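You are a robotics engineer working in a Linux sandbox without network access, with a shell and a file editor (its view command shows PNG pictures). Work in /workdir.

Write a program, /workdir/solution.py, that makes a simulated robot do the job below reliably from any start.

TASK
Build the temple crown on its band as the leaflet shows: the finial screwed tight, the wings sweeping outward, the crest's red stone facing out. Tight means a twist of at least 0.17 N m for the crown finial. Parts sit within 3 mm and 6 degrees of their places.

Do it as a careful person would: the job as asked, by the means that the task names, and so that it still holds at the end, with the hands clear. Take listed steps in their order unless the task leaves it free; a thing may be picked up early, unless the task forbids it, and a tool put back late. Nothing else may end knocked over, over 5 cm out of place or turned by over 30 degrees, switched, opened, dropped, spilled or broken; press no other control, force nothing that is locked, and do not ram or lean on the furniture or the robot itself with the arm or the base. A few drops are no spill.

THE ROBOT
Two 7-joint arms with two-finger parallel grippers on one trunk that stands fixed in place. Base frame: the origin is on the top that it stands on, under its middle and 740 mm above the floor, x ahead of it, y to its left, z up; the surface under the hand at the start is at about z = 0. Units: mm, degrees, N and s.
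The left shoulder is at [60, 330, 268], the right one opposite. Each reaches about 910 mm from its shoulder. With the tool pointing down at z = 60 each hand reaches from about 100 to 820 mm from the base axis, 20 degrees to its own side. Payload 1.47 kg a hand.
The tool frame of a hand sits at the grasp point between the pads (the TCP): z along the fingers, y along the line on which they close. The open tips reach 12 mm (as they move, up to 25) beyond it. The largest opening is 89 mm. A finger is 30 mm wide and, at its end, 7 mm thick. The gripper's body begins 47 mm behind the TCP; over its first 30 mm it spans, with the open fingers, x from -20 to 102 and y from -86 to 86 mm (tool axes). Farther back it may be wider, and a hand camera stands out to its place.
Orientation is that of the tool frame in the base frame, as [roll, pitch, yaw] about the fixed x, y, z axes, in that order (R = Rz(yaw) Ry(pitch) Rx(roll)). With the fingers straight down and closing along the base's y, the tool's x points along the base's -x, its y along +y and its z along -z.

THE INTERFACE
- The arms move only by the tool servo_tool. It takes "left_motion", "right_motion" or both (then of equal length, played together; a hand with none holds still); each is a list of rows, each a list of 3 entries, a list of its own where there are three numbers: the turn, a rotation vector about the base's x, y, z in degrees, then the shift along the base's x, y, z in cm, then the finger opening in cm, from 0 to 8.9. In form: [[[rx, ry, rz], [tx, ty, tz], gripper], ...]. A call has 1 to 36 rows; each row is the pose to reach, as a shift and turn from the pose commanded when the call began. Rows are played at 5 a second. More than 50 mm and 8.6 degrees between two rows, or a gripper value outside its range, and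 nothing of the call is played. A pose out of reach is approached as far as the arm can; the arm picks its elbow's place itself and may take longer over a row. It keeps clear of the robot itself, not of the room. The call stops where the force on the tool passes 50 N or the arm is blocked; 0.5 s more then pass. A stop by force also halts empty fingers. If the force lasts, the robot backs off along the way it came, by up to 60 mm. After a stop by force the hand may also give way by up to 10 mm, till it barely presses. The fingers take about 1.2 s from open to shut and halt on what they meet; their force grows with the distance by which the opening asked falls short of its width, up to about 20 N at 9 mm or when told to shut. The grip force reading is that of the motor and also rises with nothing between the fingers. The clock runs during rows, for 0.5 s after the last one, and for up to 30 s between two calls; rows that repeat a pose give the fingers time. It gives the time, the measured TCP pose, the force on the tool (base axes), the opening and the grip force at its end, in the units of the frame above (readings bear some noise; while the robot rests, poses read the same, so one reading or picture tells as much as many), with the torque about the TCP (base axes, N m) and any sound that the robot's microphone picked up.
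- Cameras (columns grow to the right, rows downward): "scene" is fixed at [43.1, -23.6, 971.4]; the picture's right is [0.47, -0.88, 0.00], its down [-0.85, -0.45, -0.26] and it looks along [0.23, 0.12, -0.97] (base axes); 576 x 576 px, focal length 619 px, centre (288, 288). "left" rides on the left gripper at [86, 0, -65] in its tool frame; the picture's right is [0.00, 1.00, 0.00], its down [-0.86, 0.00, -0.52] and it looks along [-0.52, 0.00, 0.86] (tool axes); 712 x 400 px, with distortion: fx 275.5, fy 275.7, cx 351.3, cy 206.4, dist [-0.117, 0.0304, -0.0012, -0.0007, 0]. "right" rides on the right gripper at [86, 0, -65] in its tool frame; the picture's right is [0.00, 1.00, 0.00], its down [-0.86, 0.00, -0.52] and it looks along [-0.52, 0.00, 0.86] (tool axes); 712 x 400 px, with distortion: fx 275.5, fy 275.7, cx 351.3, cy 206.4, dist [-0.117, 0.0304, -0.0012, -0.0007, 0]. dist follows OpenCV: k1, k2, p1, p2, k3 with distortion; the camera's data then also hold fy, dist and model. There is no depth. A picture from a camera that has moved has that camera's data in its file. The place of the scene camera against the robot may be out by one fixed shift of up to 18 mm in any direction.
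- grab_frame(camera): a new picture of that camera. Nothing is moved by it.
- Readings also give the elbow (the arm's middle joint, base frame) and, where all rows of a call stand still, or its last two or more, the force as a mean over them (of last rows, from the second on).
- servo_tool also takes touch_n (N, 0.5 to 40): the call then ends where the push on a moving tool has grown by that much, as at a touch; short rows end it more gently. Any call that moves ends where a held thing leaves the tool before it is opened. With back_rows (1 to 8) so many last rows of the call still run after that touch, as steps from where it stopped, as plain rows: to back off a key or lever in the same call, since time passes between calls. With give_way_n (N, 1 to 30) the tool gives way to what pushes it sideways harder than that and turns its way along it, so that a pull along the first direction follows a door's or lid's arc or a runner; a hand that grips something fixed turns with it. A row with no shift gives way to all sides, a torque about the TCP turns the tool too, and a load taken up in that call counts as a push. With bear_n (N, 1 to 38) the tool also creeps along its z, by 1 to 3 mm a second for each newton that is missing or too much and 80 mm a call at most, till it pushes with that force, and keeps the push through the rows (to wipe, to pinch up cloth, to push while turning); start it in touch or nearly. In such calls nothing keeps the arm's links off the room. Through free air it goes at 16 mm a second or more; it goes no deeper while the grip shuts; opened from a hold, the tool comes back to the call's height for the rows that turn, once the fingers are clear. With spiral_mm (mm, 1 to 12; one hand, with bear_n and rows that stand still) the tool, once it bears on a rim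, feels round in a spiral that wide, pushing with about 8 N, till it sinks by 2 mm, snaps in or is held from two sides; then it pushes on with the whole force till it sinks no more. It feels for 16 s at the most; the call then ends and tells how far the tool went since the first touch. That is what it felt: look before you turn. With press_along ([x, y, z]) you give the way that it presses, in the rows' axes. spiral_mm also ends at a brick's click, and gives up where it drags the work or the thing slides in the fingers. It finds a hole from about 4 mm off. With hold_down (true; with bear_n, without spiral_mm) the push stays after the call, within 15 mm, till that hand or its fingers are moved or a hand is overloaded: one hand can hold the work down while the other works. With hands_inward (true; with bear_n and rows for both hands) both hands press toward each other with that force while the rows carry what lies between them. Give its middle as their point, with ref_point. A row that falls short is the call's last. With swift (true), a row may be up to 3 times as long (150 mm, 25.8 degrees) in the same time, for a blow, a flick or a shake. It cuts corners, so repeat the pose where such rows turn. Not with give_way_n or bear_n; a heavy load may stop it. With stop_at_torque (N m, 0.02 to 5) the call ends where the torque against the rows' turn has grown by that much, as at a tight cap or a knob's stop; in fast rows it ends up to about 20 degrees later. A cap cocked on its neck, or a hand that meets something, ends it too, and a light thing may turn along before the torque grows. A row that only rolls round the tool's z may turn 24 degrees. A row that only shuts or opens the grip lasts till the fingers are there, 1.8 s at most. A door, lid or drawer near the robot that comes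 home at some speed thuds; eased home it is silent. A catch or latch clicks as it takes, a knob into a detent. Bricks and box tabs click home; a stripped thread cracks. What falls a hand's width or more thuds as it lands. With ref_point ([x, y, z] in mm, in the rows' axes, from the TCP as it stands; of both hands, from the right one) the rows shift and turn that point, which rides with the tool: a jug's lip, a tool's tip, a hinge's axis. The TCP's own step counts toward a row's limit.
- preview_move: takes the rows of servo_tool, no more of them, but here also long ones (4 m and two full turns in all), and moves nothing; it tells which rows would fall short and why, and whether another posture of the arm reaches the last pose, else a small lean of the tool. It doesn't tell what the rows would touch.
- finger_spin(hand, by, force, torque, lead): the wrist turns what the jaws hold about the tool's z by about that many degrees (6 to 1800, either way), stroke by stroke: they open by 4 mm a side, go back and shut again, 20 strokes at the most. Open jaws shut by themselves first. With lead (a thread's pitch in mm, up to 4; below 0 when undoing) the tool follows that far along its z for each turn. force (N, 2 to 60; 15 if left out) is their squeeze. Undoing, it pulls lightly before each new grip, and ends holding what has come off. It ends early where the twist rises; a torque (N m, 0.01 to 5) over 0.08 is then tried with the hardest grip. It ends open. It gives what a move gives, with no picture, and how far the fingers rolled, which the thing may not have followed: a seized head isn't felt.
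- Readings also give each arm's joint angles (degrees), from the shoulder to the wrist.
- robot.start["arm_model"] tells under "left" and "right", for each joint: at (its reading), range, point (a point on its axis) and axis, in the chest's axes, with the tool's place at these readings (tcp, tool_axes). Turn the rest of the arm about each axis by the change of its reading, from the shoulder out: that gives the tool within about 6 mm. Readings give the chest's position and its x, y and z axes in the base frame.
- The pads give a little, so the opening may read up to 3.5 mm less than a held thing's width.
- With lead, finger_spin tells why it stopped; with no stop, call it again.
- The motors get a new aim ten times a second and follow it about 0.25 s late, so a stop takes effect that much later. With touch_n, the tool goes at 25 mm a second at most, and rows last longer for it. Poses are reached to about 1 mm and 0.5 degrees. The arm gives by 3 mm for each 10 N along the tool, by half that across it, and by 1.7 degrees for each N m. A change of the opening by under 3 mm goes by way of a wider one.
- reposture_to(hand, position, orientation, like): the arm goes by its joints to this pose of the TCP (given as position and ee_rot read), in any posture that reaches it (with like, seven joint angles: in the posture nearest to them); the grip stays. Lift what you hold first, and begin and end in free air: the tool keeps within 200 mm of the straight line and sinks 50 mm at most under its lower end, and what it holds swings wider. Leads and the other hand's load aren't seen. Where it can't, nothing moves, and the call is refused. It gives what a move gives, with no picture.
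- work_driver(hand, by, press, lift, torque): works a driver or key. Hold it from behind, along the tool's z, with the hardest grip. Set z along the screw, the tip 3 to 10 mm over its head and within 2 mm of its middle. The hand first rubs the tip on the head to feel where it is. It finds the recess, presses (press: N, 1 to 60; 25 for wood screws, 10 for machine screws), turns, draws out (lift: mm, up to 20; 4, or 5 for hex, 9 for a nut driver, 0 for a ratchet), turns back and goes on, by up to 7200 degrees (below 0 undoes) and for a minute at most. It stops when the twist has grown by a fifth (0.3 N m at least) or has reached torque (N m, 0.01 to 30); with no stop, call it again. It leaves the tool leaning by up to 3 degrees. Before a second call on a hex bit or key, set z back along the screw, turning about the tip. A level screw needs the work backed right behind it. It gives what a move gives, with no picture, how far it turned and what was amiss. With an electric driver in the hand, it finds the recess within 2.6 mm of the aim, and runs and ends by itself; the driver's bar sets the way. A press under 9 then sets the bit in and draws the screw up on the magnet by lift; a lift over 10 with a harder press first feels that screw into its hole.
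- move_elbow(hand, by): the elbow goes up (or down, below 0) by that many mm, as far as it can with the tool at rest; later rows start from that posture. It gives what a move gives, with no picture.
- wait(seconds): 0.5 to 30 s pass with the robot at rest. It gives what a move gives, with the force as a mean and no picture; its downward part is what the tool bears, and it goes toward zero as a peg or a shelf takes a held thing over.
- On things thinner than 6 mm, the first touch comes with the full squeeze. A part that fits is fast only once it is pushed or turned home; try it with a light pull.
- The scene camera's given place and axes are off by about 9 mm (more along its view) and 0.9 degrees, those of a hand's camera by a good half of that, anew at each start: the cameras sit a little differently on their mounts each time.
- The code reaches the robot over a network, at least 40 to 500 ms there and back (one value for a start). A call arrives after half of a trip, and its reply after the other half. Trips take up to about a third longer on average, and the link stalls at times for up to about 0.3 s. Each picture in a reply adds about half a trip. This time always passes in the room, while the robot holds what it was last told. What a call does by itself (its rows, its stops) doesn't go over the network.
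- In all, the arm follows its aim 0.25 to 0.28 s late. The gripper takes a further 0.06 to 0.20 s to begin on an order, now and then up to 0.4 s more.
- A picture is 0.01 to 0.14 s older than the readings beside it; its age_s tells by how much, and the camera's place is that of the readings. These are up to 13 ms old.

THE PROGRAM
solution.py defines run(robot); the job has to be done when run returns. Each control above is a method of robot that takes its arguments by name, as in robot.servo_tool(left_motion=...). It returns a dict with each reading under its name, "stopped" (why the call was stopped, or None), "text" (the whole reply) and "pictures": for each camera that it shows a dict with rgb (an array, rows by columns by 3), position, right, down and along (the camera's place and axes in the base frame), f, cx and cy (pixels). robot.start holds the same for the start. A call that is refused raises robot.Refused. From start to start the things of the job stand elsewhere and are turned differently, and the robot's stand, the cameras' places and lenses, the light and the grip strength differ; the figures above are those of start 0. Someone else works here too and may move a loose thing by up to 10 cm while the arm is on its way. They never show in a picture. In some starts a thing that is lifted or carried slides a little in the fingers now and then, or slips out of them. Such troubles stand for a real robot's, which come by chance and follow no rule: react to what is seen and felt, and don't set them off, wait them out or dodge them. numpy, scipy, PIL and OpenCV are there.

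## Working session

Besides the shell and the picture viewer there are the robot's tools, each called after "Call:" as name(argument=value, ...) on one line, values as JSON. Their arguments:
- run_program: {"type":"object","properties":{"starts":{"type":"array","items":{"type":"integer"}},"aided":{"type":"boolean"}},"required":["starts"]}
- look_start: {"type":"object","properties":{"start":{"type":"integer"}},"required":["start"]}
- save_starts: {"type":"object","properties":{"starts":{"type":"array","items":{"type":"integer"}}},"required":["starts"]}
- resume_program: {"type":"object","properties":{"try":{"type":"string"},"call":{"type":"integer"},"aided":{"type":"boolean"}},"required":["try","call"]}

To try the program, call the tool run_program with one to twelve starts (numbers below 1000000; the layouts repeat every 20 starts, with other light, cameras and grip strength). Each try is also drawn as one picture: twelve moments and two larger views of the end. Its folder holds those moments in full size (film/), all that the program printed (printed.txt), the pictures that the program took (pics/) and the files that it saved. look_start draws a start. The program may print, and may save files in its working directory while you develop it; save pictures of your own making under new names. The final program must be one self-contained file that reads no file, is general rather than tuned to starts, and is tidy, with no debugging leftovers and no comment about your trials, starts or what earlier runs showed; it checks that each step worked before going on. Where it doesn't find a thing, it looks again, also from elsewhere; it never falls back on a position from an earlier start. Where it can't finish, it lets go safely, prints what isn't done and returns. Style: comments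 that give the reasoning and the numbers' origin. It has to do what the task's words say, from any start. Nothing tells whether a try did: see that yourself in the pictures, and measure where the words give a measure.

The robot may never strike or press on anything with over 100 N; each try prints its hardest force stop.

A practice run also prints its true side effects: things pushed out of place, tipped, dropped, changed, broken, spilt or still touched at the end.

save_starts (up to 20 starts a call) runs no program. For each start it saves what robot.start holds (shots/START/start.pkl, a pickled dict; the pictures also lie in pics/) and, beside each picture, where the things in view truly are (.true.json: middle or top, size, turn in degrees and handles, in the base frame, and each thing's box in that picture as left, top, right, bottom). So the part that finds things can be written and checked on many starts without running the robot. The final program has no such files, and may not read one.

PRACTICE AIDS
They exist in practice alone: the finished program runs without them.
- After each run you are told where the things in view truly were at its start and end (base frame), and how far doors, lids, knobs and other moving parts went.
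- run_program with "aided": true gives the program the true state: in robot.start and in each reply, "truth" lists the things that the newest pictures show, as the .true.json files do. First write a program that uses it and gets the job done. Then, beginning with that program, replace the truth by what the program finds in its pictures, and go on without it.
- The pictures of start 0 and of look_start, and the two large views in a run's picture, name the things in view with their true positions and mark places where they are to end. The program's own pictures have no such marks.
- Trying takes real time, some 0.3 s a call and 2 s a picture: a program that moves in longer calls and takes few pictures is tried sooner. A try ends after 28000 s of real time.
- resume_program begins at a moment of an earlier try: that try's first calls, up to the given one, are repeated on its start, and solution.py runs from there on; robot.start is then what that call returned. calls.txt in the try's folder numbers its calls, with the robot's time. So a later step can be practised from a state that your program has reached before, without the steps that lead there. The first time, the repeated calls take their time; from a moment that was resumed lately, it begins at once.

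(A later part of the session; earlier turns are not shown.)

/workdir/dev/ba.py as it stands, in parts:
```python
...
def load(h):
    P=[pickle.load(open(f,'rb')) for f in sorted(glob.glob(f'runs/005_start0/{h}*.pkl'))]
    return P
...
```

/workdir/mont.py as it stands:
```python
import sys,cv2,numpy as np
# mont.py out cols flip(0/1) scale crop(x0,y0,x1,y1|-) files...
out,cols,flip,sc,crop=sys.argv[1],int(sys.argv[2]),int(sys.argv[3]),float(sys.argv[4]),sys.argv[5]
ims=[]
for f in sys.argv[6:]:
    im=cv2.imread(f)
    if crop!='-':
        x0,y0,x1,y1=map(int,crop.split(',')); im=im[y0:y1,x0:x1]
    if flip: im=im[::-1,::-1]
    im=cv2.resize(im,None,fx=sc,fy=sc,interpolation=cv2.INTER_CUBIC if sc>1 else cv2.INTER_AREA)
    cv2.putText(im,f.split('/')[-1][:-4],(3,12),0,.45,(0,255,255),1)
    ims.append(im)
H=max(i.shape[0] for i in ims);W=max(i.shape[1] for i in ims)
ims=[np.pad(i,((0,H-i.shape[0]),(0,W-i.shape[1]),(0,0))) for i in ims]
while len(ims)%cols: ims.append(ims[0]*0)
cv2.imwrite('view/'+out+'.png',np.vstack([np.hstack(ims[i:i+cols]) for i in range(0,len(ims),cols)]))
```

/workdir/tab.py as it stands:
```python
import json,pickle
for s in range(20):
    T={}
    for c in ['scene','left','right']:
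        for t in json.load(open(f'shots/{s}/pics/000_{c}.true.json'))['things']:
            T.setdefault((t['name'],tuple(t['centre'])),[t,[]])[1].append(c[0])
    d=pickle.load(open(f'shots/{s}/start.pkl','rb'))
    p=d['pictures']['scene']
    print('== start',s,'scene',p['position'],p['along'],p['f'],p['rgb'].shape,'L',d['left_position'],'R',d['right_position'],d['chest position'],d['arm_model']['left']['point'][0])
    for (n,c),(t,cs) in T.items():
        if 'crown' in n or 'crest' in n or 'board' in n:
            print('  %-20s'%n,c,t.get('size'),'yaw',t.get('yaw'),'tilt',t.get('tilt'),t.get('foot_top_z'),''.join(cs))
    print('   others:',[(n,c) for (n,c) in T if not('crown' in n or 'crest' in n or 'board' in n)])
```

```bash
cd /workdir; python3 tab.py
```

```text
== start 0 scene [ 43.1 -23.6 971.4] [ 0.2307  0.1218 -0.9654] 619.0 (576, 576, 3) L [382.8, 260.1, 307.5] R [371.4, -124.6, 313.1] [-0.0, 0.2, 267.9] [60.0, 330.0, 0.0]
  bedded crown band    (300.0, 64.0, 85.0) [150.0, 150.0, 146.0] yaw 149.0 tilt 0 [12.0, 158.0] slr
  large crown tier     (276.0, 313.0, 28.0) [56.0, 56.0, 31.0] yaw 8.0 tilt 0 [12.0, 43.0] slr
  medium crown tier    (148.0, 207.0, 21.0) [44.0, 44.0, 27.0] yaw -132.0 tilt 24 [-4.0, 47.0] slr
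  small crown tier     (109.0, -74.0, 12.0) [32.0, 32.0, 23.0] yaw -55.0 tilt 180 [0.0, 23.0] slr
  round crown fan      (355.0, -150.0, 60.0) [82.0, 4.0, 94.0] yaw -90.0 tilt 0 [13.0, 107.0] slr
  leaf crest           (195.0, -150.0, 48.0) [39.0, 4.0, 69.0] yaw -90.0 tilt 0 [13.0, 82.0] slr
  crown wing           (275.0, -105.0, 46.0) [36.0, 4.0, 65.0] yaw -90.0 tilt 0 [13.0, 78.0] slr
  crown wing           (275.0, -205.0, 46.0) [36.0, 4.0, 65.0] yaw -90.0 tilt 0 [13.0, 78.0] slr
  crown finial         (423.0, 228.0, 33.0) [25.0, 25.0, 42.0] yaw 144.0 tilt 0 [12.0, 54.0] slr
  red work board       (320.0, 50.0, 13.0) [640.0, 320.0, 26.0] yaw -90.0 tilt 0 [0.0, 26.0] slr
  crown leaflet        (610.0, 56.0, 133.0) [420.0, 193.0, 265.0] yaw -89.0 tilt 0 [0.0, 265.0] slr
   others: [('blue work t-shirt', (299.0, 490.0, 50.0)), ('yellow polishing cloth', (541.0, 441.0, 20.0)), ('washing basket', (385.0, 494.0, 30.0)), ('folded blue t-shirt', (345.0, -436.0, 29.0)), ('pink polishing cloth', (539.0, 544.0, 27.0))]
== start 1 scene [  41.  -167.5  965.5] [ 0.2346  0.1242 -0.9641] 724.8 (576, 576, 3) L [380.6, 91.7, 355.8] R [383.7, -258.9, 334.9] [-0.1, 0.0, 268.1] [60.0, 330.0, 0.0]
  bedded crown band    (245.0, -37.0, 85.0) [150.0, 150.0, 146.0] yaw -80.0 tilt 0 [12.0, 158.0] slr
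  large crown tier     (164.0, 199.0, 28.0) [56.0, 56.0, 31.0] yaw -70.0 tilt 0 [12.0, 43.0] slr
  medium crown tier    (451.0, -14.0, 26.0) [44.0, 44.0, 27.0] yaw -57.0 tilt 0 [12.0, 39.0] slr
  small crown tier     (192.0, -179.0, 24.0) [32.0, 32.0, 23.0] yaw -120.0 tilt 0 [12.0, 35.0] slr
  round crown fan      (355.0, -250.0, 60.0) [82.0, 4.0, 94.0] yaw -90.0 tilt 0 [13.0, 107.0] slr
  leaf crest           (195.0, -250.0, 48.0) [39.0, 4.0, 69.0] yaw -90.0 tilt 0 [13.0, 82.0] slr
  crown wing           (275.0, -205.0, 46.0) [36.0, 4.0, 65.0] yaw -90.0 tilt 0 [13.0, 78.0] slr
  crown wing           (275.0, -305.0, 46.0) [36.0, 4.0, 65.0] yaw -90.0 tilt 0 [13.0, 78.0] slr
  crown finial         (430.0, 226.0, 33.0) [25.0, 25.0, 42.0] yaw -70.0 tilt 0 [12.0, 54.0] slr
  crown leaflet        (623.0, 41.0, 133.0) [420.0, 193.0, 265.0] yaw -90.0 tilt 0 [0.0, 265.0] slr
  red work board       (320.0, -50.0, 13.0) [640.0, 320.0, 26.0] yaw -90.0 tilt 0 [0.0, 26.0] slr
   others: [('folded blue t-shirt', (346.0, -536.0, 29.0)), ('folded blue t-shirt', (359.0, -534.0, 9.0)), ('blue work t-shirt', (299.0, 391.0, 50.0)), ('yellow polishing cloth', (541.0, 341.0, 20.0))]
== start 2 scene [-160.7  370.4  801.8] [ 0.4367 -0.4749 -0.764 ] 645.9 (576, 576, 3) L [374.4, 114.1, 363.6] R [417.0, -200.8, 262.9] [-0.1, 0.0, 268.1] [60.0, 330.0, 0.0]
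  bedded crown band    (207.0, -38.0, 85.0) [150.0, 150.0, 146.0] yaw -60.0 tilt 0 [12.0, 158.0] slr
  large crown tier     (365.0, 97.0, 28.0) [56.0, 56.0, 31.0] yaw 126.0 tilt 0 [12.0, 43.0] slr
  medium crown tier    (148.0, 156.0, 21.0) [44.0, 44.0, 27.0] yaw -65.0 tilt 25 [-4.0, 46.0] slr
  small crown tier     (406.0, 244.0, 24.0) [32.0, 32.0, 23.0] yaw -70.0 tilt 0 [12.0, 35.0] slr
  round crown fan      (355.0, -250.0, 60.0) [82.0, 4.0, 94.0] yaw -90.0 tilt 0 [13.0, 107.0] slr
  leaf crest           (195.0, -250.0, 48.0) [39.0, 4.0, 69.0] yaw -90.0 tilt 0 [13.0, 82.0] slr
  crown wing           (275.0, -205.0, 46.0) [36.0, 4.0, 65.0] yaw -90.0 tilt 0 [13.0, 78.0] slr
  crown wing           (275.0, -305.0, 46.0) [36.0, 4.0, 65.0] yaw -90.0 tilt 0 [13.0, 78.0] slr
  crown finial         (247.0, 197.0, 33.0) [25.0, 25.0, 42.0] yaw -126.0 tilt 0 [12.0, 54.0] slr
  crown leaflet        (602.0, -83.0, 133.0) [420.0, 193.0, 265.0] yaw -92.0 tilt 0 [0.0, 265.0] slr
  red work board       (320.0, -50.0, 13.0) [640.0, 320.0, 26.0] yaw -90.0 tilt 0 [0.0, 26.0] slr
   others: [('folded blue t-shirt', (346.0, -536.0, 29.0)), ('folded blue t-shirt', (359.0, -534.0, 9.0)), ('blue work t-shirt', (299.0, 391.0, 50.0)), ('yellow polishing cloth', (541.0, 341.0, 20.0)), ('washing basket', (385.0, 394.0, 30.0))]
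== start 3 scene [  65.  -212.8  983.2] [ 0.1316  0.2942 -0.9466] 587.9 (576, 576, 3) L [493.3, 310.2, 271.2] R [443.9, -130.2, 292.1] [0.1, -0.1, 267.9] [60.0, 330.0, 0.0]
  bedded crown band    (336.0, 40.0, 85.0) [150.0, 150.0, 146.0] yaw -63.0 tilt 0 [12.0, 158.0] slr
  large crown tier     (278.0, 306.0, 28.0) [56.0, 56.0, 31.0] yaw 24.0 tilt 0 [12.0, 43.0] slr
  medium crown tier    (130.0, 140.0, 14.0) [44.0, 44.0, 27.0] yaw 134.0 tilt 0 [0.0, 27.0] slr
  small crown tier     (268.0, 174.0, 24.0) [32.0, 32.0, 23.0] yaw -172.0 tilt 0 [12.0, 35.0] slr
  round crown fan      (355.0, -150.0, 60.0) [82.0, 4.0, 94.0] yaw -90.0 tilt 0 [13.0, 107.0] slr
  leaf crest           (195.0, -150.0, 48.0) [39.0, 4.0, 69.0] yaw -90.0 tilt 0 [13.0, 82.0] slr
  crown wing           (275.0, -105.0, 46.0) [36.0, 4.0, 65.0] yaw -90.0 tilt 0 [13.0, 78.0] slr
  crown wing           (275.0, -205.0, 46.0) [36.0, 4.0, 65.0] yaw -90.0 tilt 0 [13.0, 78.0] slr
  crown finial         (418.0, 216.0, 33.0) [25.0, 25.0, 42.0] yaw -21.0 tilt 0 [12.0, 54.0] slr
  crown leaflet        (610.0, -25.0, 133.0) [420.0, 193.0, 265.0] yaw -90.0 tilt 0 [0.0, 265.0] slr
  red work board       (320.0, 50.0, 13.0) [640.0, 320.0, 26.0] yaw -90.0 tilt 0 [0.0, 26.0] slr
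   others: [('yellow polishing cloth', (541.0, 441.0, 20.0)), ('washing basket', (385.0, 494.0, 30.0)), ('pink polishing cloth', (539.0, 544.0, 27.0)), ('blue work t-shirt', (299.0, 490.0, 50.0)), ('folded blue t-shirt', (345.0, -436.0, 29.0))]
== start 4 scene [ -99.7 -437.7  790.4] [ 0.4219  0.4984 -0.7573] 635.9 (576, 576, 3) L [462.0, 28.8, 324.4] R [383.3, -259.4, 294.4] [0.0, -0.0, 268.0] [60.0, 330.0, 0.0]
  bedded crown band    (198.0, -62.0, 85.0) [150.0, 150.0, 146.0] yaw 123.0 tilt 0 [12.0, 158.0] slr
  large crown tier     (130.0, 145.0, 16.0) [56.0, 56.0, 31.0] yaw 55.0 tilt 0 [0.0, 31.0] slr
  medium crown tier    (394.0, -16.0, 26.0) [44.0, 44.0, 27.0] yaw -17.0 tilt 0 [12.0, 39.0] slr
  small crown tier     (417.0, 132.0, 24.0) [32.0, 32.0, 23.0] yaw -150.0 tilt 0 [12.0, 35.0] slr
  round crown fan      (355.0, -250.0, 60.0) [82.0, 4.0, 94.0] yaw -90.0 tilt 0 [13.0, 107.0] slr
  leaf crest           (195.0, -250.0, 48.0) [39.0, 4.0, 69.0] yaw -90.0 tilt 0 [13.0, 82.0] slr
  crown wing           (275.0, -205.0, 46.0) [36.0, 4.0, 65.0] yaw -90.0 tilt 0 [13.0, 78.0] slr
  crown wing           (275.0, -305.0, 46.0) [36.0, 4.0, 65.0] yaw -90.0 tilt 0 [13.0, 78.0] slr
  crown finial         (253.0, 182.0, 33.0) [25.0, 25.0, 42.0] yaw -147.0 tilt 0 [12.0, 54.0] slr
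  crown leaflet        (606.0, -92.0, 133.0) [420.0, 193.0, 265.0] yaw -93.0 tilt 0 [0.0, 265.0] slr
  red work board       (320.0, -50.0, 13.0) [640.0, 320.0, 26.0] yaw -90.0 tilt 0 [0.0, 26.0] slr
   others: [('folded blue t-shirt', (346.0, -536.0, 29.0)), ('folded blue t-shirt', (359.0, -534.0, 9.0)), ('yellow polishing cloth', (541.0, 341.0, 20.0))]
== start 5 scene [-136.9  337.7  838.5] [ 0.4292 -0.4627 -0.7757] 682.2 (576, 576, 3) L [382.6, 83.4, 298.9] R [468.9, -338.2, 278.0] [0.1, -0.1, 268.0] [60.0, 330.0, 0.0]
  bedded crown band    (246.0, -83.0, 85.0) [150.0, 150.0, 146.0] yaw 14.0 tilt 0 [12.0, 158.0] slr
  large crown tier     (371.0, 109.0, 28.0) [56.0, 56.0, 31.0] yaw 168.0 tilt 0 [12.0, 43.0] slr
  medium crown tier    (147.0, 90.0, 21.0) [44.0, 44.0, 27.0] yaw -22.0 tilt 24 [-3.0, 45.0] slr
  small crown tier     (363.0, 215.0, 24.0) [32.0, 32.0, 23.0] yaw -86.0 tilt 0 [12.0, 35.0] slr
  round crown fan      (355.0, -250.0, 60.0) [82.0, 4.0, 94.0] yaw -90.0 tilt 0 [13.0, 107.0] slr
  leaf crest           (195.0, -250.0, 48.0) [39.0, 4.0, 69.0] yaw -90.0 tilt 0 [13.0, 82.0] slr
  crown wing           (275.0, -205.0, 46.0) [36.0, 4.0, 65.0] yaw -90.0 tilt 0 [13.0, 78.0] slr
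  crown wing           (275.0, -305.0, 46.0) [36.0, 4.0, 65.0] yaw -90.0 tilt 0 [13.0, 78.0] slr
  crown finial         (191.0, 157.0, 33.0) [25.0, 25.0, 42.0] yaw -82.0 tilt 0 [12.0, 54.0] slr
  crown leaflet        (598.0, -15.0, 133.0) [420.0, 193.0, 265.0] yaw -90.0 tilt 0 [0.0, 265.0] slr
  red work board       (320.0, -50.0, 13.0) [640.0, 320.0, 26.0] yaw -90.0 tilt 0 [0.0, 26.0] slr
   others: [('folded blue t-shirt', (346.0, -536.0, 29.0)), ('folded blue t-shirt', (359.0, -534.0, 9.0)), ('blue work t-shirt', (299.0, 391.0, 50.0)), ('yellow polishing cloth', (541.0, 341.0, 20.0)), ('washing basket', (385.0, 394.0, 30.0))]
== start 6 scene [  38.9   -1.5 1045.5] [ 0.1686 -0.0526 -0.9843] 591.4 (576, 576, 3) L [386.7, 60.4, 311.2] R [298.5, -651.8, 281.5] [0.1, 0.2, 268.0] [60.0, 330.0, 0.0]
  bedded crown band    (311.0, -62.0, 85.0) [150.0, 150.0, 146.0] yaw -68.0 tilt 0 [12.0, 158.0] slr
  large crown tier     (131.0, -102.0, 21.0) [56.0, 56.0, 31.0] yaw 8.0 tilt 13 [-1.0, 43.0] slr
  medium crown tier    (134.0, 59.0, 14.0) [44.0, 44.0, 27.0] yaw -57.0 tilt 0 [0.0, 27.0] slr
  small crown tier     (315.0, 126.0, 24.0) [32.0, 32.0, 23.0] yaw 134.0 tilt 0 [12.0, 35.0] slr
  round crown fan      (355.0, -250.0, 60.0) [82.0, 4.0, 94.0] yaw -90.0 tilt 0 [13.0, 107.0] slr
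  leaf crest           (195.0, -250.0, 48.0) [39.0, 4.0, 69.0] yaw -90.0 tilt 0 [13.0, 82.0] slr
  crown wing           (275.0, -205.0, 46.0) [36.0, 4.0, 65.0] yaw -90.0 tilt 0 [13.0, 78.0] slr
  crown wing           (275.0, -305.0, 46.0) [36.0, 4.0, 65.0] yaw -90.0 tilt 0 [13.0, 78.0] slr
  crown finial         (235.0, 220.0, 33.0) [25.0, 25.0, 42.0] yaw -94.0 tilt 0 [12.0, 54.0] slr
  red work board       (320.0, -50.0, 13.0) [640.0, 320.0, 26.0] yaw -90.0 tilt 0 [0.0, 26.0] slr
  crown leaflet        (601.0, -105.0, 133.0) [420.0, 193.0, 265.0] yaw -90.0 tilt 0 [0.0, 265.0] slr
   others: [('folded blue t-shirt', (345.0, -536.0, 29.0)), ('folded blue t-shirt', (359.0, -534.0, 9.0)), ('yellow polishing cloth', (541.0, 341.0, 20.0)), ('blue work t-shirt', (299.0, 390.0, 50.0)), ('washing basket', (385.0, 394.0, 30.0))]
== start 7 scene [101.3 -10.1 999.8] [ 0.0895 -0.0492 -0.9948] 549.6 (576, 576, 3) L [447.4, 117.9, 285.6] R [404.0, -225.7, 298.3] [-0.0, 0.0, 267.9] [60.0, 330.0, 0.0]
  bedded crown band    (260.0, -50.0, 85.0) [150.0, 150.0, 146.0] yaw -90.0 tilt 0 [12.0, 158.0] slr
  large crown tier     (445.0, -58.0, 28.0) [56.0, 56.0, 31.0] yaw 45.0 tilt 0 [12.0, 43.0] slr
  medium crown tier    (137.0, 101.0, 14.0) [44.0, 44.0, 27.0] yaw 62.0 tilt 0 [0.0, 27.0] slr
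  small crown tier     (352.0, 63.0, 24.0) [32.0, 32.0, 23.0] yaw 156.0 tilt 0 [12.0, 35.0] slr
  round crown fan      (355.0, -250.0, 60.0) [82.0, 4.0, 94.0] yaw -90.0 tilt 0 [13.0, 107.0] slr
  leaf crest           (195.0, -250.0, 48.0) [39.0, 4.0, 69.0] yaw -90.0 tilt 0 [13.0, 82.0] slr
  crown wing           (275.0, -205.0, 46.0) [36.0, 4.0, 65.0] yaw -90.0 tilt 0 [13.0, 78.0] slr
  crown wing           (275.0, -305.0, 46.0) [36.0, 4.0, 65.0] yaw -90.0 tilt 0 [13.0, 78.0] slr
  crown finial         (163.0, 236.0, 33.0) [25.0, 25.0, 42.0] yaw -48.0 tilt 0 [12.0, 54.0] slr
  crown leaflet        (604.0, 3.0, 133.0) [420.0, 193.0, 265.0] yaw -89.0 tilt 0 [0.0, 265.0] slr
  red work board       (320.0, -50.0, 13.0) [640.0, 320.0, 26.0] yaw -90.0 tilt 0 [0.0, 26.0] slr
   others: [('yellow polishing cloth', (541.0, 341.0, 20.0)), ('washing basket', (385.0, 394.0, 30.0)), ('blue work t-shirt', (299.0, 391.0, 50.0)), ('folded blue t-shirt', (346.0, -536.0, 29.0)), ('folded blue t-shirt', (359.0, -534.0, 9.0))]
== start 8 scene [-101.4  314.4  844. ] [ 0.4219 -0.3701 -0.8276] 621.0 (576, 576, 3) L [410.3, 214.2, 328.3] R [362.8, -147.6, 344.9] [-0.1, -0.0, 267.9] [60.0, 330.0, 0.0]
  bedded crown band    (190.0, 10.0, 85.0) [150.0, 150.0, 146.0] yaw 34.0 tilt 0 [12.0, 158.0] slr
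  large crown tier     (399.0, 5.0, 28.0) [56.0, 56.0, 31.0] yaw -59.0 tilt 0 [12.0, 43.0] slr
  medium crown tier    (213.0, 165.0, 26.0) [44.0, 44.0, 27.0] yaw -36.0 tilt 0 [12.0, 39.0] slr
  small crown tier     (310.0, -131.0, 24.0) [32.0, 32.0, 23.0] yaw -170.0 tilt 0 [12.0, 35.0] slr
  round crown fan      (355.0, -200.0, 60.0) [82.0, 4.0, 94.0] yaw -90.0 tilt 0 [13.0, 107.0] slr
  leaf crest           (195.0, -200.0, 48.0) [39.0, 4.0, 69.0] yaw -90.0 tilt 0 [13.0, 82.0] slr
  crown wing           (275.0, -155.0, 46.0) [36.0, 4.0, 65.0] yaw -90.0 tilt 0 [13.0, 78.0] slr
  crown wing           (275.0, -255.0, 46.0) [36.0, 4.0, 65.0] yaw -90.0 tilt 0 [13.0, 78.0] slr
  crown finial         (438.0, 168.0, 33.0) [25.0, 25.0, 42.0] yaw -87.0 tilt 0 [12.0, 54.0] slr
  crown leaflet        (594.0, 17.0, 133.0) [420.0, 193.0, 265.0] yaw -90.0 tilt 0 [0.0, 265.0] slr
  red work board       (320.0, 0.0, 13.0) [640.0, 320.0, 26.0] yaw -90.0 tilt 0 [0.0, 26.0] slr
   others: [('yellow polishing cloth', (541.0, 391.0, 20.0)), ('blue work t-shirt', (299.0, 441.0, 50.0)), ('washing basket', (385.0, 444.0, 30.0)), ('pink polishing cloth', (539.0, 495.0, 27.0))]
== start 9 scene [-46.  200.4 956.8] [ 0.2962 -0.2277 -0.9276] 675.0 (576, 576, 3) L [439.0, 146.1, 269.9] R [347.5, -180.5, 339.0] [-0.1, -0.1, 268.1] [60.0, 330.0, 0.0]
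  bedded crown band    (272.0, 46.0, 85.0) [150.0, 150.0, 146.0] yaw -5.0 tilt 0 [12.0, 158.0] slr
  large crown tier     (426.0, -91.0, 28.0) [56.0, 56.0, 31.0] yaw 133.0 tilt 0 [12.0, 43.0] slr
  medium crown tier    (123.0, 46.0, 14.0) [44.0, 44.0, 27.0] yaw -59.0 tilt 0 [0.0, 27.0] slr
  small crown tier     (392.0, 119.0, 24.0) [32.0, 32.0, 23.0] yaw 94.0 tilt 0 [12.0, 35.0] slr
  round crown fan      (355.0, -200.0, 60.0) [82.0, 4.0, 94.0] yaw -90.0 tilt 0 [13.0, 107.0] slr
  leaf crest           (195.0, -200.0, 48.0) [39.0, 4.0, 69.0] yaw -90.0 tilt 0 [13.0, 82.0] slr
  crown wing           (275.0, -155.0, 46.0) [36.0, 4.0, 65.0] yaw -90.0 tilt 0 [13.0, 78.0] slr
  crown wing           (275.0, -255.0, 46.0) [36.0, 4.0, 65.0] yaw -90.0 tilt 0 [13.0, 78.0] slr
  crown finial         (266.0, 245.0, 33.0) [25.0, 25.0, 42.0] yaw -132.0 tilt 0 [12.0, 54.0] slr
  crown leaflet        (603.0, 37.0, 133.0) [420.0, 193.0, 265.0] yaw -91.0 tilt 0 [0.0, 265.0] slr
  red work board       (320.0, 0.0, 13.0) [640.0, 320.0, 26.0] yaw -90.0 tilt 0 [0.0, 26.0] slr
   others: [('yellow polishing cloth', (541.0, 391.0, 20.0)), ('washing basket', (385.0, 444.0, 30.0)), ('blue work t-shirt', (299.0, 440.0, 50.0)), ('folded blue t-shirt', (345.0, -486.0, 29.0)), ('pink polishing cloth', (539.0, 494.0, 27.0))]
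== start 10 scene [119.1 662.2 585.6] [ 0.2139 -0.7983 -0.5629] 634.5 (576, 576, 3) L [410.1, 214.3, 265.0] R [363.2, -146.4, 316.5] [-0.1, 0.1, 268.0] [60.0, 330.0, 0.0]
  bedded crown band    (372.0, 6.0, 85.0) [150.0, 150.0, 146.0] yaw -179.0 tilt 0 [12.0, 158.0] slr
  large crown tier     (139.0, 110.0, 22.0) [56.0, 56.0, 31.0] yaw 175.0 tilt 16 [-1.0, 45.0] slr
  medium crown tier    (340.0, 170.0, 26.0) [44.0, 44.0, 27.0] yaw -141.0 tilt 0 [12.0, 39.0] slr
  small crown tier     (395.0, 274.0, 24.0) [32.0, 32.0, 23.0] yaw 45.0 tilt 0 [12.0, 35.0] slr
  round crown fan      (355.0, -150.0, 60.0) [82.0, 4.0, 94.0] yaw -90.0 tilt 0 [13.0, 107.0] slr
  leaf crest           (195.0, -150.0, 48.0) [39.0, 4.0, 69.0] yaw -90.0 tilt 0 [13.0, 82.0] slr
  crown wing           (275.0, -105.0, 46.0) [36.0, 4.0, 65.0] yaw -90.0 tilt 0 [13.0, 78.0] slr
  crown wing           (275.0, -205.0, 46.0) [36.0, 4.0, 65.0] yaw -90.0 tilt 0 [13.0, 78.0] slr
  crown finial         (251.0, 131.0, 33.0) [25.0, 25.0, 42.0] yaw -36.0 tilt 0 [12.0, 54.0] slr
  crown leaflet        (603.0, 52.0, 133.0) [420.0, 193.0, 265.0] yaw -89.0 tilt 0 [0.0, 265.0] slr
  red work board       (320.0, 50.0, 13.0) [640.0, 320.0, 26.0] yaw -90.0 tilt 0 [0.0, 26.0] slr
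   others: [('yellow polishing cloth', (541.0, 441.0, 20.0)), ('blue work t-shirt', (299.0, 491.0, 50.0)), ('washing basket', (385.0, 494.0, 30.0)), ('folded blue t-shirt', (346.0, -436.0, 29.0)), ('folded blue t-shirt', (359.0, -434.0, 9.0))]
== start 11 scene [  55.1 -152.5  985. ] [ 0.2024  0.0728 -0.9766] 575.8 (576, 576, 3) L [316.7, 48.9, 372.6] R [388.1, -251.8, 316.9] [-0.2, 0.0, 267.9] [60.0, 330.0, 0.0]
  bedded crown band    (167.0, -112.0, 85.0) [150.0, 150.0, 146.0] yaw -105.0 tilt 0 [12.0, 158.0] slr
  large crown tier     (350.0, -127.0, 28.0) [56.0, 56.0, 31.0] yaw 7.0 tilt 0 [12.0, 43.0] slr
  medium crown tier    (124.0, 46.0, 14.0) [44.0, 44.0, 27.0] yaw -126.0 tilt 0 [0.0, 27.0] slr
  small crown tier     (177.0, 173.0, 24.0) [32.0, 32.0, 23.0] yaw -9.0 tilt 0 [12.0, 35.0] slr
  round crown fan      (355.0, -250.0, 60.0) [82.0, 4.0, 94.0] yaw -90.0 tilt 0 [13.0, 107.0] slr
  leaf crest           (195.0, -250.0, 48.0) [39.0, 4.0, 69.0] yaw -90.0 tilt 0 [13.0, 82.0] slr
  crown wing           (275.0, -205.0, 46.0) [36.0, 4.0, 65.0] yaw -90.0 tilt 0 [13.0, 78.0] slr
  crown wing           (275.0, -305.0, 46.0) [36.0, 4.0, 65.0] yaw -90.0 tilt 0 [13.0, 78.0] slr
  crown finial         (398.0, 241.0, 33.0) [25.0, 25.0, 42.0] yaw -104.0 tilt 0 [12.0, 54.0] slr
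  red work board       (320.0, -50.0, 13.0) [640.0, 320.0, 26.0] yaw -90.0 tilt 0 [0.0, 26.0] slr
  crown leaflet        (608.0, -37.0, 133.0) [420.0, 193.0, 265.0] yaw -88.0 tilt 0 [0.0, 265.0] slr
   others: [('folded blue t-shirt', (346.0, -536.0, 29.0)), ('folded blue t-shirt', (359.0, -534.0, 9.0))]
== start 12 scene [ 31.  596.4 645.7] [ 0.3656 -0.652  -0.6643] 791.3 (576, 576, 3) L [447.8, 116.7, 287.3] R [343.9, -186.9, 343.8] [0.1, 0.1, 268.0] [60.0, 330.0, 0.0]
  bedded crown band    (222.0, -73.0, 85.0) [150.0, 150.0, 146.0] yaw 104.0 tilt 0 [12.0, 158.0] slr
  large crown tier     (415.0, 93.0, 28.0) [56.0, 56.0, 31.0] yaw 179.0 tilt 0 [12.0, 43.0] slr
  medium crown tier    (389.0, 230.0, 26.0) [44.0, 44.0, 27.0] yaw 116.0 tilt 0 [12.0, 39.0] slr
  small crown tier     (412.0, -42.0, 24.0) [32.0, 32.0, 23.0] yaw -118.0 tilt 0 [12.0, 35.0] slr
  round crown fan      (355.0, -250.0, 60.0) [82.0, 4.0, 94.0] yaw -90.0 tilt 0 [13.0, 107.0] slr
  leaf crest           (195.0, -250.0, 48.0) [39.0, 4.0, 69.0] yaw -90.0 tilt 0 [13.0, 82.0] slr
  crown wing           (275.0, -205.0, 46.0) [36.0, 4.0, 65.0] yaw -90.0 tilt 0 [13.0, 78.0] slr
  crown wing           (275.0, -305.0, 46.0) [36.0, 4.0, 65.0] yaw -90.0 tilt 0 [13.0, 78.0] slr
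  crown finial         (427.0, 155.0, 33.0) [25.0, 25.0, 42.0] yaw -88.0 tilt 0 [12.0, 54.0] slr
  crown leaflet        (609.0, -100.0, 133.0) [420.0, 193.0, 265.0] yaw -91.0 tilt 0 [0.0, 265.0] slr
  red work board       (320.0, -50.0, 13.0) [640.0, 320.0, 26.0] yaw -90.0 tilt 0 [0.0, 26.0] slr
   others: [('yellow polishing cloth', (541.0, 341.0, 20.0)), ('washing basket', (385.0, 394.0, 30.0)), ('blue work t-shirt', (299.0, 390.0, 50.0)), ('pink polishing cloth', (539.0, 444.0, 27.0))]
== start 13 scene [-141.  -302.4  848.5] [ 0.4715  0.3672 -0.8018] 726.1 (576, 576, 3) L [438.4, 147.9, 263.5] R [345.4, -184.6, 340.1] [0.0, -0.0, 268.0] [60.0, 330.0, 0.0]
  bedded crown band    (184.0, -17.0, 85.0) [150.0, 150.0, 146.0] yaw 16.0 tilt 0 [12.0, 158.0] slr
  large crown tier     (406.0, 166.0, 28.0) [56.0, 56.0, 31.0] yaw 82.0 tilt 0 [12.0, 43.0] slr
  medium crown tier    (415.0, -59.0, 26.0) [44.0, 44.0, 27.0] yaw -84.0 tilt 0 [12.0, 39.0] slr
  small crown tier     (123.0, 145.0, 12.0) [32.0, 32.0, 23.0] yaw 81.0 tilt 0 [0.0, 23.0] slr
  round crown fan      (355.0, -200.0, 60.0) [82.0, 4.0, 94.0] yaw -90.0 tilt 0 [13.0, 107.0] slr
  leaf crest           (195.0, -200.0, 48.0) [39.0, 4.0, 69.0] yaw -90.0 tilt 0 [13.0, 82.0] slr
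  crown wing           (275.0, -155.0, 46.0) [36.0, 4.0, 65.0] yaw -90.0 tilt 0 [13.0, 78.0] slr
  crown wing           (275.0, -255.0, 46.0) [36.0, 4.0, 65.0] yaw -90.0 tilt 0 [13.0, 78.0] slr
  crown finial         (244.0, 298.0, 33.0) [25.0, 25.0, 42.0] yaw 106.0 tilt 0 [12.0, 54.0] slr
  red work board       (320.0, 0.0, 13.0) [640.0, 320.0, 26.0] yaw -90.0 tilt 0 [0.0, 26.0] slr
  crown leaflet        (600.0, -69.0, 133.0) [420.0, 193.0, 265.0] yaw -92.0 tilt 0 [0.0, 265.0] slr
   others: [('yellow polishing cloth', (541.0, 391.0, 20.0)), ('washing basket', (385.0, 444.0, 30.0)), ('blue work t-shirt', (299.0, 440.0, 50.0)), ('pink polishing cloth', (539.0, 494.0, 27.0)), ('folded blue t-shirt', (345.0, -486.0, 29.0))]
== start 14 scene [-82.3  -1.2 761.2] [ 0.4592 -0.0069 -0.8883] 266.2 (576, 576, 3) L [438.4, 148.1, 291.1] R [408.6, -217.6, 268.5] [-0.2, 0.1, 268.0] [60.0, 330.0, 0.0]
  bedded crown band    (380.0, 137.0, 85.0) [150.0, 150.0, 146.0] yaw 171.0 tilt 0 [12.0, 158.0] slr
  large crown tier     (169.0, 182.0, 28.0) [56.0, 56.0, 31.0] yaw -163.0 tilt 0 [12.0, 43.0] slr
  medium crown tier    (440.0, 5.0, 26.0) [44.0, 44.0, 27.0] yaw 65.0 tilt 0 [12.0, 39.0] slr
  small crown tier     (102.0, -97.0, 12.0) [32.0, 32.0, 23.0] yaw 53.0 tilt 0 [0.0, 23.0] slr
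  round crown fan      (355.0, -250.0, 60.0) [82.0, 4.0, 94.0] yaw -90.0 tilt 0 [13.0, 107.0] slr
  leaf crest           (195.0, -250.0, 48.0) [39.0, 4.0, 69.0] yaw -90.0 tilt 0 [13.0, 82.0] slr
  crown wing           (275.0, -205.0, 46.0) [36.0, 4.0, 65.0] yaw -90.0 tilt 0 [13.0, 78.0] slr
  crown wing           (275.0, -305.0, 46.0) [36.0, 4.0, 65.0] yaw -90.0 tilt 0 [13.0, 78.0] slr
  crown finial         (122.0, 109.0, 21.0) [25.0, 25.0, 42.0] yaw -67.0 tilt 0 [0.0, 42.0] slr
  crown leaflet        (610.0, -16.0, 133.0) [420.0, 193.0, 265.0] yaw -87.0 tilt 0 [0.0, 265.0] slr
  red work board       (320.0, -50.0, 13.0) [640.0, 320.0, 26.0] yaw -90.0 tilt 0 [0.0, 26.0] slr
   others: [('yellow polishing cloth', (541.0, 341.0, 20.0)), ('blue work t-shirt', (299.0, 391.0, 50.0)), ('washing basket', (385.0, 394.0, 30.0)), ('folded blue t-shirt', (346.0, -536.0, 29.0)), ('pink polishing cloth', (539.0, 445.0, 27.0))]
== start 15 scene [ 121.8 -788.2  416.3] [ 0.2429  0.9106 -0.3345] 758.1 (576, 576, 3) L [388.4, 50.2, 282.7] R [332.2, -207.0, 347.6] [-0.1, 0.0, 268.0] [60.0, 330.0, 0.0]
  bedded crown band    (163.0, -89.0, 85.0) [150.0, 150.0, 146.0] yaw -178.0 tilt 0 [12.0, 158.0] slr
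  large crown tier     (452.0, -55.0, 28.0) [56.0, 56.0, 31.0] yaw 61.0 tilt 0 [12.0, 43.0] slr
  medium crown tier    (329.0, 217.0, 26.0) [44.0, 44.0, 27.0] yaw -80.0 tilt 0 [12.0, 39.0] slr
  small crown tier     (231.0, 245.0, 24.0) [32.0, 32.0, 23.0] yaw 57.0 tilt 0 [12.0, 35.0] slr
  round crown fan      (355.0, -250.0, 60.0) [82.0, 4.0, 94.0] yaw -90.0 tilt 0 [13.0, 107.0] slr
  leaf crest           (195.0, -250.0, 48.0) [39.0, 4.0, 69.0] yaw -90.0 tilt 0 [13.0, 82.0] slr
  crown wing           (275.0, -205.0, 46.0) [36.0, 4.0, 65.0] yaw -90.0 tilt 0 [13.0, 78.0] slr
  crown wing           (275.0, -305.0, 46.0) [36.0, 4.0, 65.0] yaw -90.0 tilt 0 [13.0, 78.0] slr
  crown finial         (275.0, 111.0, 33.0) [25.0, 25.0, 42.0] yaw -103.0 tilt 0 [12.0, 54.0] slr
  red work board       (320.0, -50.0, 13.0) [640.0, 320.0, 26.0] yaw -90.0 tilt 0 [0.0, 26.0] slr
  crown leaflet        (612.0, -29.0, 133.0) [420.0, 193.0, 265.0] yaw -88.0 tilt 0 [0.0, 265.0] slr
   others: [('yellow polishing cloth', (541.0, 341.0, 20.0)), ('blue work t-shirt', (299.0, 391.0, 50.0)), ('washing basket', (385.0, 394.0, 30.0))]
== start 16 scene [ -33.2   90.4 1280.5] [ 0.2632 -0.1275 -0.9563] 791.3 (576, 576, 3) L [490.1, 86.1, 303.3] R [450.9, -355.0, 283.8] [-0.2, 0.0, 268.0] [60.0, 330.0, 0.0]
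  bedded crown band    (382.0, -89.0, 85.0) [150.0, 150.0, 146.0] yaw 80.0 tilt 0 [12.0, 158.0] slr
  large crown tier     (163.0, -74.0, 28.0) [56.0, 56.0, 31.0] yaw -96.0 tilt 0 [12.0, 43.0] slr
  medium crown tier    (274.0, 41.0, 26.0) [44.0, 44.0, 27.0] yaw -99.0 tilt 0 [12.0, 39.0] slr
  small crown tier     (426.0, 201.0, 24.0) [32.0, 32.0, 23.0] yaw -7.0 tilt 0 [12.0, 35.0] slr
  round crown fan      (355.0, -250.0, 60.0) [82.0, 4.0, 94.0] yaw -90.0 tilt 0 [13.0, 107.0] slr
  leaf crest           (195.0, -250.0, 48.0) [39.0, 4.0, 69.0] yaw -90.0 tilt 0 [13.0, 82.0] slr
  crown wing           (275.0, -205.0, 46.0) [36.0, 4.0, 65.0] yaw -90.0 tilt 0 [13.0, 78.0] slr
  crown wing           (275.0, -305.0, 46.0) [36.0, 4.0, 65.0] yaw -90.0 tilt 0 [13.0, 78.0] slr
  crown finial         (244.0, 188.0, 33.0) [25.0, 25.0, 42.0] yaw -157.0 tilt 0 [12.0, 54.0] slr
  crown leaflet        (611.0, -21.0, 133.0) [420.0, 193.0, 265.0] yaw -89.0 tilt 0 [0.0, 265.0] slr
  red work board       (320.0, -50.0, 13.0) [640.0, 320.0, 26.0] yaw -90.0 tilt 0 [0.0, 26.0] slr
   others: [('folded blue t-shirt', (345.0, -536.0, 29.0)), ('folded blue t-shirt', (359.0, -534.0, 9.0)), ('yellow polishing cloth', (541.0, 341.0, 20.0)), ('washing basket', (385.0, 394.0, 30.0)), ('blue work t-shirt', (299.0, 390.0, 50.0))]
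== start 17 scene [ 68.7  67.  964.8] [ 0.1871 -0.1963 -0.9625] 542.9 (576, 576, 3) L [462.7, 9.7, 321.8] R [404.6, -496.9, 302.4] [0.1, -0.0, 268.1] [60.0, 330.0, 0.0]
  bedded crown band    (379.0, -162.0, 85.0) [150.0, 150.0, 146.0] yaw 64.0 tilt 0 [12.0, 158.0] slr
  large crown tier     (450.0, -5.0, 28.0) [56.0, 56.0, 31.0] yaw 124.0 tilt 0 [12.0, 43.0] slr
  medium crown tier    (125.0, 18.0, 14.0) [44.0, 44.0, 27.0] yaw 125.0 tilt 0 [0.0, 27.0] slr
  small crown tier     (204.0, -192.0, 24.0) [32.0, 32.0, 23.0] yaw -64.0 tilt 0 [12.0, 35.0] slr
  round crown fan      (355.0, -350.0, 60.0) [82.0, 4.0, 94.0] yaw -90.0 tilt 0 [13.0, 107.0] slr
  leaf crest           (195.0, -350.0, 48.0) [39.0, 4.0, 69.0] yaw -90.0 tilt 0 [13.0, 82.0] slr
  crown wing           (275.0, -305.0, 46.0) [36.0, 4.0, 65.0] yaw -90.0 tilt 0 [13.0, 78.0] slr
  crown wing           (275.0, -405.0, 46.0) [36.0, 4.0, 65.0] yaw -90.0 tilt 0 [13.0, 78.0] slr
  crown finial         (280.0, 115.0, 33.0) [25.0, 25.0, 42.0] yaw -168.0 tilt 0 [12.0, 54.0] slr
  crown leaflet        (610.0, -157.0, 133.0) [420.0, 193.0, 265.0] yaw -91.0 tilt 0 [0.0, 265.0] slr
  red work board       (320.0, -150.0, 13.0) [640.0, 320.0, 26.0] yaw -90.0 tilt 0 [0.0, 26.0] slr
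   others: [('folded blue t-shirt', (345.0, -636.0, 29.0)), ('folded blue t-shirt', (359.0, -634.0, 9.0)), ('yellow polishing cloth', (541.0, 241.0, 20.0)), ('washing basket', (385.0, 294.0, 30.0)), ('blue work t-shirt', (299.0, 290.0, 50.0))]
== start 18 scene [-82.8   8.3 761.2] [ 0.4565  0.0491 -0.8884] 281.3 (576, 576, 3) L [430.1, 171.2, 278.4] R [429.7, -172.2, 269.5] [-0.0, 0.1, 267.9] [60.0, 330.0, 0.0]
  bedded crown band    (370.0, 37.0, 85.0) [150.0, 150.0, 146.0] yaw -85.0 tilt 0 [12.0, 158.0] slr
  large crown tier     (385.0, 291.0, 28.0) [56.0, 56.0, 31.0] yaw -156.0 tilt 0 [12.0, 43.0] slr
  medium crown tier    (168.0, 56.0, 26.0) [44.0, 44.0, 27.0] yaw -14.0 tilt 0 [12.0, 39.0] slr
  small crown tier     (115.0, -102.0, 12.0) [32.0, 32.0, 23.0] yaw 92.0 tilt 0 [0.0, 23.0] slr
  round crown fan      (355.0, -150.0, 60.0) [82.0, 4.0, 94.0] yaw -90.0 tilt 0 [13.0, 107.0] slr
  leaf crest           (195.0, -150.0, 48.0) [39.0, 4.0, 69.0] yaw -90.0 tilt 0 [13.0, 82.0] slr
  crown wing           (275.0, -105.0, 46.0) [36.0, 4.0, 65.0] yaw -90.0 tilt 0 [13.0, 78.0] slr
  crown wing           (275.0, -205.0, 46.0) [36.0, 4.0, 65.0] yaw -90.0 tilt 0 [13.0, 78.0] slr
  crown finial         (132.0, 150.0, 21.0) [25.0, 25.0, 42.0] yaw -27.0 tilt 0 [0.0, 42.0] slr
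  crown leaflet        (618.0, 57.0, 133.0) [420.0, 193.0, 265.0] yaw -91.0 tilt 0 [0.0, 265.0] slr
  red work board       (320.0, 50.0, 13.0) [640.0, 320.0, 26.0] yaw -90.0 tilt 0 [0.0, 26.0] slr
   others: [('folded blue t-shirt', (346.0, -436.0, 29.0)), ('folded blue t-shirt', (359.0, -434.0, 9.0)), ('yellow polishing cloth', (541.0, 441.0, 20.0)), ('blue work t-shirt', (299.0, 491.0, 50.0)), ('washing basket', (385.0, 494.0, 30.0))]
== start 19 scene [  76.5   65.7 1029.4] [ 0.1495 -0.1675 -0.9745] 565.1 (576, 576, 3) L [385.8, 67.7, 336.0] R [280.8, -664.2, 295.1] [0.1, -0.0, 268.0] [60.0, 330.0, 0.0]
  bedded crown band    (342.0, -89.0, 85.0) [150.0, 150.0, 146.0] yaw 104.0 tilt 0 [12.0, 158.0] slr
  large crown tier     (133.0, 9.0, 22.0) [56.0, 56.0, 31.0] yaw 170.0 tilt 13 [-1.0, 44.0] slr
  medium crown tier    (230.0, 157.0, 26.0) [44.0, 44.0, 27.0] yaw 47.0 tilt 0 [12.0, 39.0] slr
  small crown tier     (341.0, -228.0, 24.0) [32.0, 32.0, 23.0] yaw -96.0 tilt 0 [12.0, 35.0] slr
  round crown fan      (355.0, -300.0, 60.0) [82.0, 4.0, 94.0] yaw -90.0 tilt 0 [13.0, 107.0] slr
  leaf crest           (195.0, -300.0, 48.0) [39.0, 4.0, 69.0] yaw -90.0 tilt 0 [13.0, 82.0] slr
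  crown wing           (275.0, -255.0, 46.0) [36.0, 4.0, 65.0] yaw -90.0 tilt 0 [13.0, 78.0] slr
  crown wing           (275.0, -355.0, 46.0) [36.0, 4.0, 65.0] yaw -90.0 tilt 0 [13.0, 78.0] slr
  crown finial         (294.0, 132.0, 33.0) [25.0, 25.0, 42.0] yaw 81.0 tilt 0 [12.0, 54.0] slr
  red work board       (320.0, -100.0, 13.0) [640.0, 320.0, 26.0] yaw -90.0 tilt 0 [0.0, 26.0] slr
  crown leaflet        (608.0, -179.0, 133.0) [420.0, 193.0, 265.0] yaw -90.0 tilt 0 [0.0, 265.0] slr
   others: [('folded blue t-shirt', (345.0, -586.0, 29.0)), ('folded blue t-shirt', (359.0, -584.0, 9.0)), ('blue work t-shirt', (299.0, 340.0, 50.0)), ('yellow polishing cloth', (541.0, 291.0, 20.0)), ('washing basket', (385.0, 344.0, 30.0))]
```

```bash
cd /workdir; python3 -c "
import pickle,numpy as np
np.set_printoptions(precision=3,suppress=True,linewidth=200)
d=pickle.load(open('shots/0/start.pkl','rb'))
print(d.keys())
print(d['arm_model'])
print({k:v for k,v in d['pictures']['left'].items() if k!='rgb'})
print(d['text'])
"; ls runs/004_start0 runs/005_start0 runs/008_start12 runs/009_start7 runs/006_start0 | grep -v pkl | tr '\n' ' '
```

```text
dict_keys(['stopped', 'text', 'clock', 'left_position', 'left_ee_rot', 'left_contact_force', 'left_wrist_torque', 'left_width', 'left_grasp_force', 'left_joint angles', 'left_elbow', 'right_position', 'right_ee_rot', 'right_contact_force', 'right_wrist_torque', 'right_width', 'right_grasp_force', 'right_joint angles', 'right_elbow', 'chest position', 'chest axes', 'pictures', 'arm_model'])
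{'left': {'at': [34.42, -30.81, -17.26, 130.93, -8.91, 78.86, -158.79], 'range': [[-175.0, 175.0], [-116.0, 118.0], [-175.0, 175.0], [-3.0, 181.0], [-175.0, 175.0], [-95.0, 178.0], [-175.0, 175.0]], 'point': [[60.0, 330.0, 0.0], [60.0, 330.0, 0.0], [-63.8, 414.8, 251.7], [-19.4, 403.3, 277.4], [312.0, 287.6, 286.3], [312.0, 287.6, 286.3], [382.8, 260.1, 189.3]], 'axis': [[0.0, 0.0, -1.0], [0.5653, 0.8249, 0.0], [0.4224, -0.2895, -0.8589], [0.3295, 0.9318, -0.152], [-0.9147, 0.355, 0.1933], [0.3618, 0.9322, 0.0001], [0.0, -0.0001, 1.0]], 'slides': [False, False, False, False, False, False, False], 'tcp': [382.8, 260.1, 39.5], 'tool_axes': [[-1.0, 0.0001, 0.0], [0.0001, 1.0, 0.0001], [0.0, 0.0001, -1.0]]}, 'right': {'at': [49.31, -21.3, -13.25, 123.46, -4.88, 77.36, -141.99], 'range': [[-175.0, 175.0], [-116.0, 118.0], [-175.0, 175.0], [-3.0, 181.0], [-175.0, 175.0], [-95.0, 178.0], [-175.0, 175.0]], 'point': [[60.0, -330.0, 0.0], [60.0, -330.0, 0.0], [-9.4, -410.7, 273.0], [30.8, -382.4, 291.6], [311.5, -171.4, 292.0], [311.5, -171.4, 292.0], [371.3, -124.6, 195.0]], 'axis': [[0.0, 0.0, 1.0], [-0.7583, 0.6519, 0.0], [-0.2368, -0.2755, 0.9317], [-0.5989, 0.7965, 0.0832], [0.7688, 0.601, -0.2188], [-0.6159, 0.7879, 0.0002], [0.0, 0.0002, -1.0]], 'slides': [False, False, False, False, False, False, False], 'tcp': [371.3, -124.6, 45.2], 'tool_axes': [[-1.0, -0.0001, 0.0], [-0.0001, 1.0, 0.0002], [0.0, 0.0002, -1.0]]}}
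{'position': array([296.5, 260.7, 371.2]), 'right': array([-0.001,  1.   ,  0.002]), 'down': array([ 0.857, -0.   ,  0.516]), 'along': array([ 0.516,  0.002, -0.857]), 'f': 275.5, 'cx': 351.3, 'cy': 206.4, 'fy': 275.7, 'dist': array([-0.117,  0.03 , -0.001, -0.001,  0.   ]), 'model': 'radial', 'age_s': 0.047}
clock: 0.0
left_position: [382.8, 260.1, 307.5]
left_ee_rot: [180.0, 0.0, -180.0]
left_contact_force: [0.0, 0.3, 0.0]
left_wrist_torque: [-0.01, 0.02, -0.03]
left_width: 88.9
left_grasp_force: 0.0
left_joint angles: [34.4, -30.8, -17.3, 130.9, -8.9, 78.9, -158.8]
left_elbow: [-21.6, 404.5, 544.3]
right_position: [371.4, -124.6, 313.1]
right_ee_rot: [180.0, 0.0, -180.0]
right_contact_force: [0.6, 0.3, -0.2]
right_wrist_torque: [-0.05, 0.01, -0.01]
right_width: 88.9
right_grasp_force: 0.0
right_joint angles: [49.3, -21.3, -13.2, 123.5, -4.9, 77.4, -142.0]
right_elbow: [30.8, -381.5, 560.4]
chest position: [-0.0, 0.2, 267.9]
chest axes: [[1.0, 0.0, 0.0], [0.0, 1.0, 0.0], [0.0, 0.0, 1.0]]
runs/004_start0: band0.png band1.png band2.png band3.png band4.png band5.png calls.txt film film.png leaf0.png leaf1.png leaf2.png leaf3.png part0.png part1.png part2.png pics plate0.png plate1.png plate2.png plate3.png plate4.png plate5.png plate6.png printed.txt solution.py  runs/005_start0: calls.txt film film.png left00.png left01.png left02.png left03.png left04.png left05.png left06.png left07.png left08.png left09.png left10.png left11.png left12.png pics printed.txt right00.png right01.png right02.png right03.png right04.png right05.png right06.png right07.png right08.png right09.png right10.png right11.png right12.png solution.py  runs/006_start0: back0.png back1.png calls.txt film film.png grip25.png grip4.png grip56.png grip89.png gripside.png mast0.png mast1.png mast2.png pics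 printed.txt small0.png small1.png solution.py  runs/008_start12: calls.txt crown_at.png crown_done.png crown_grip.png crown_near.png crown_on.png crown_over.png crown_pre.png crown_side.png film film.png large_at.png large_done.png large_grip.png large_near.png large_over.png large_pre.png large_side.png medium_at.png medium_done.png medium_grip.png medium_near.png medium_over.png medium_pre.png medium_side.png pics printed.txt small_at.png small_done.png small_grip.png small_near.png small_over.png small_pre.png small_side.png solution.py  runs/009_start7: calls.txt crest_done.png crest_grip.png crest_in.png crest_near.png crest_over.png crest_pre.png crest_shown.png crest_side.png crest_up.png fan_done.png fan_grip.png fan_in.png fan_near.png fan_over.png fan_pre.png fan_shown.png fan_side.png fan_up.png film film.png pics printed.txt solution.py wingA_done.png wingA_grip.png wingA_in.png wingA_near.png wingA_over.png wingA_pre.png wingA_shown.png wingA_side.png wingA_up.png wingB_done.png wingB_grip.png wingB_in.png wingB_near.png wingB_over.png wingB_pre.png wingB_shown.png wingB_side.png wingB_up.png 
```

```bash
cd /workdir; python3 mont.py a 2 1 1 - runs/004_start0/band[0-5].png; python3 mont.py b 2 1 1 - runs/008_start12/large_pre.png runs/008_start12/large_grip.png runs/008_start12/medium_pre.png runs/008_start12/medium_grip.png runs/008_start12/medium_near.png runs/008_start12/medium_side.png runs/008_start12/crown_pre.png runs/008_start12/crown_near.png
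```

```text
(no output)
```

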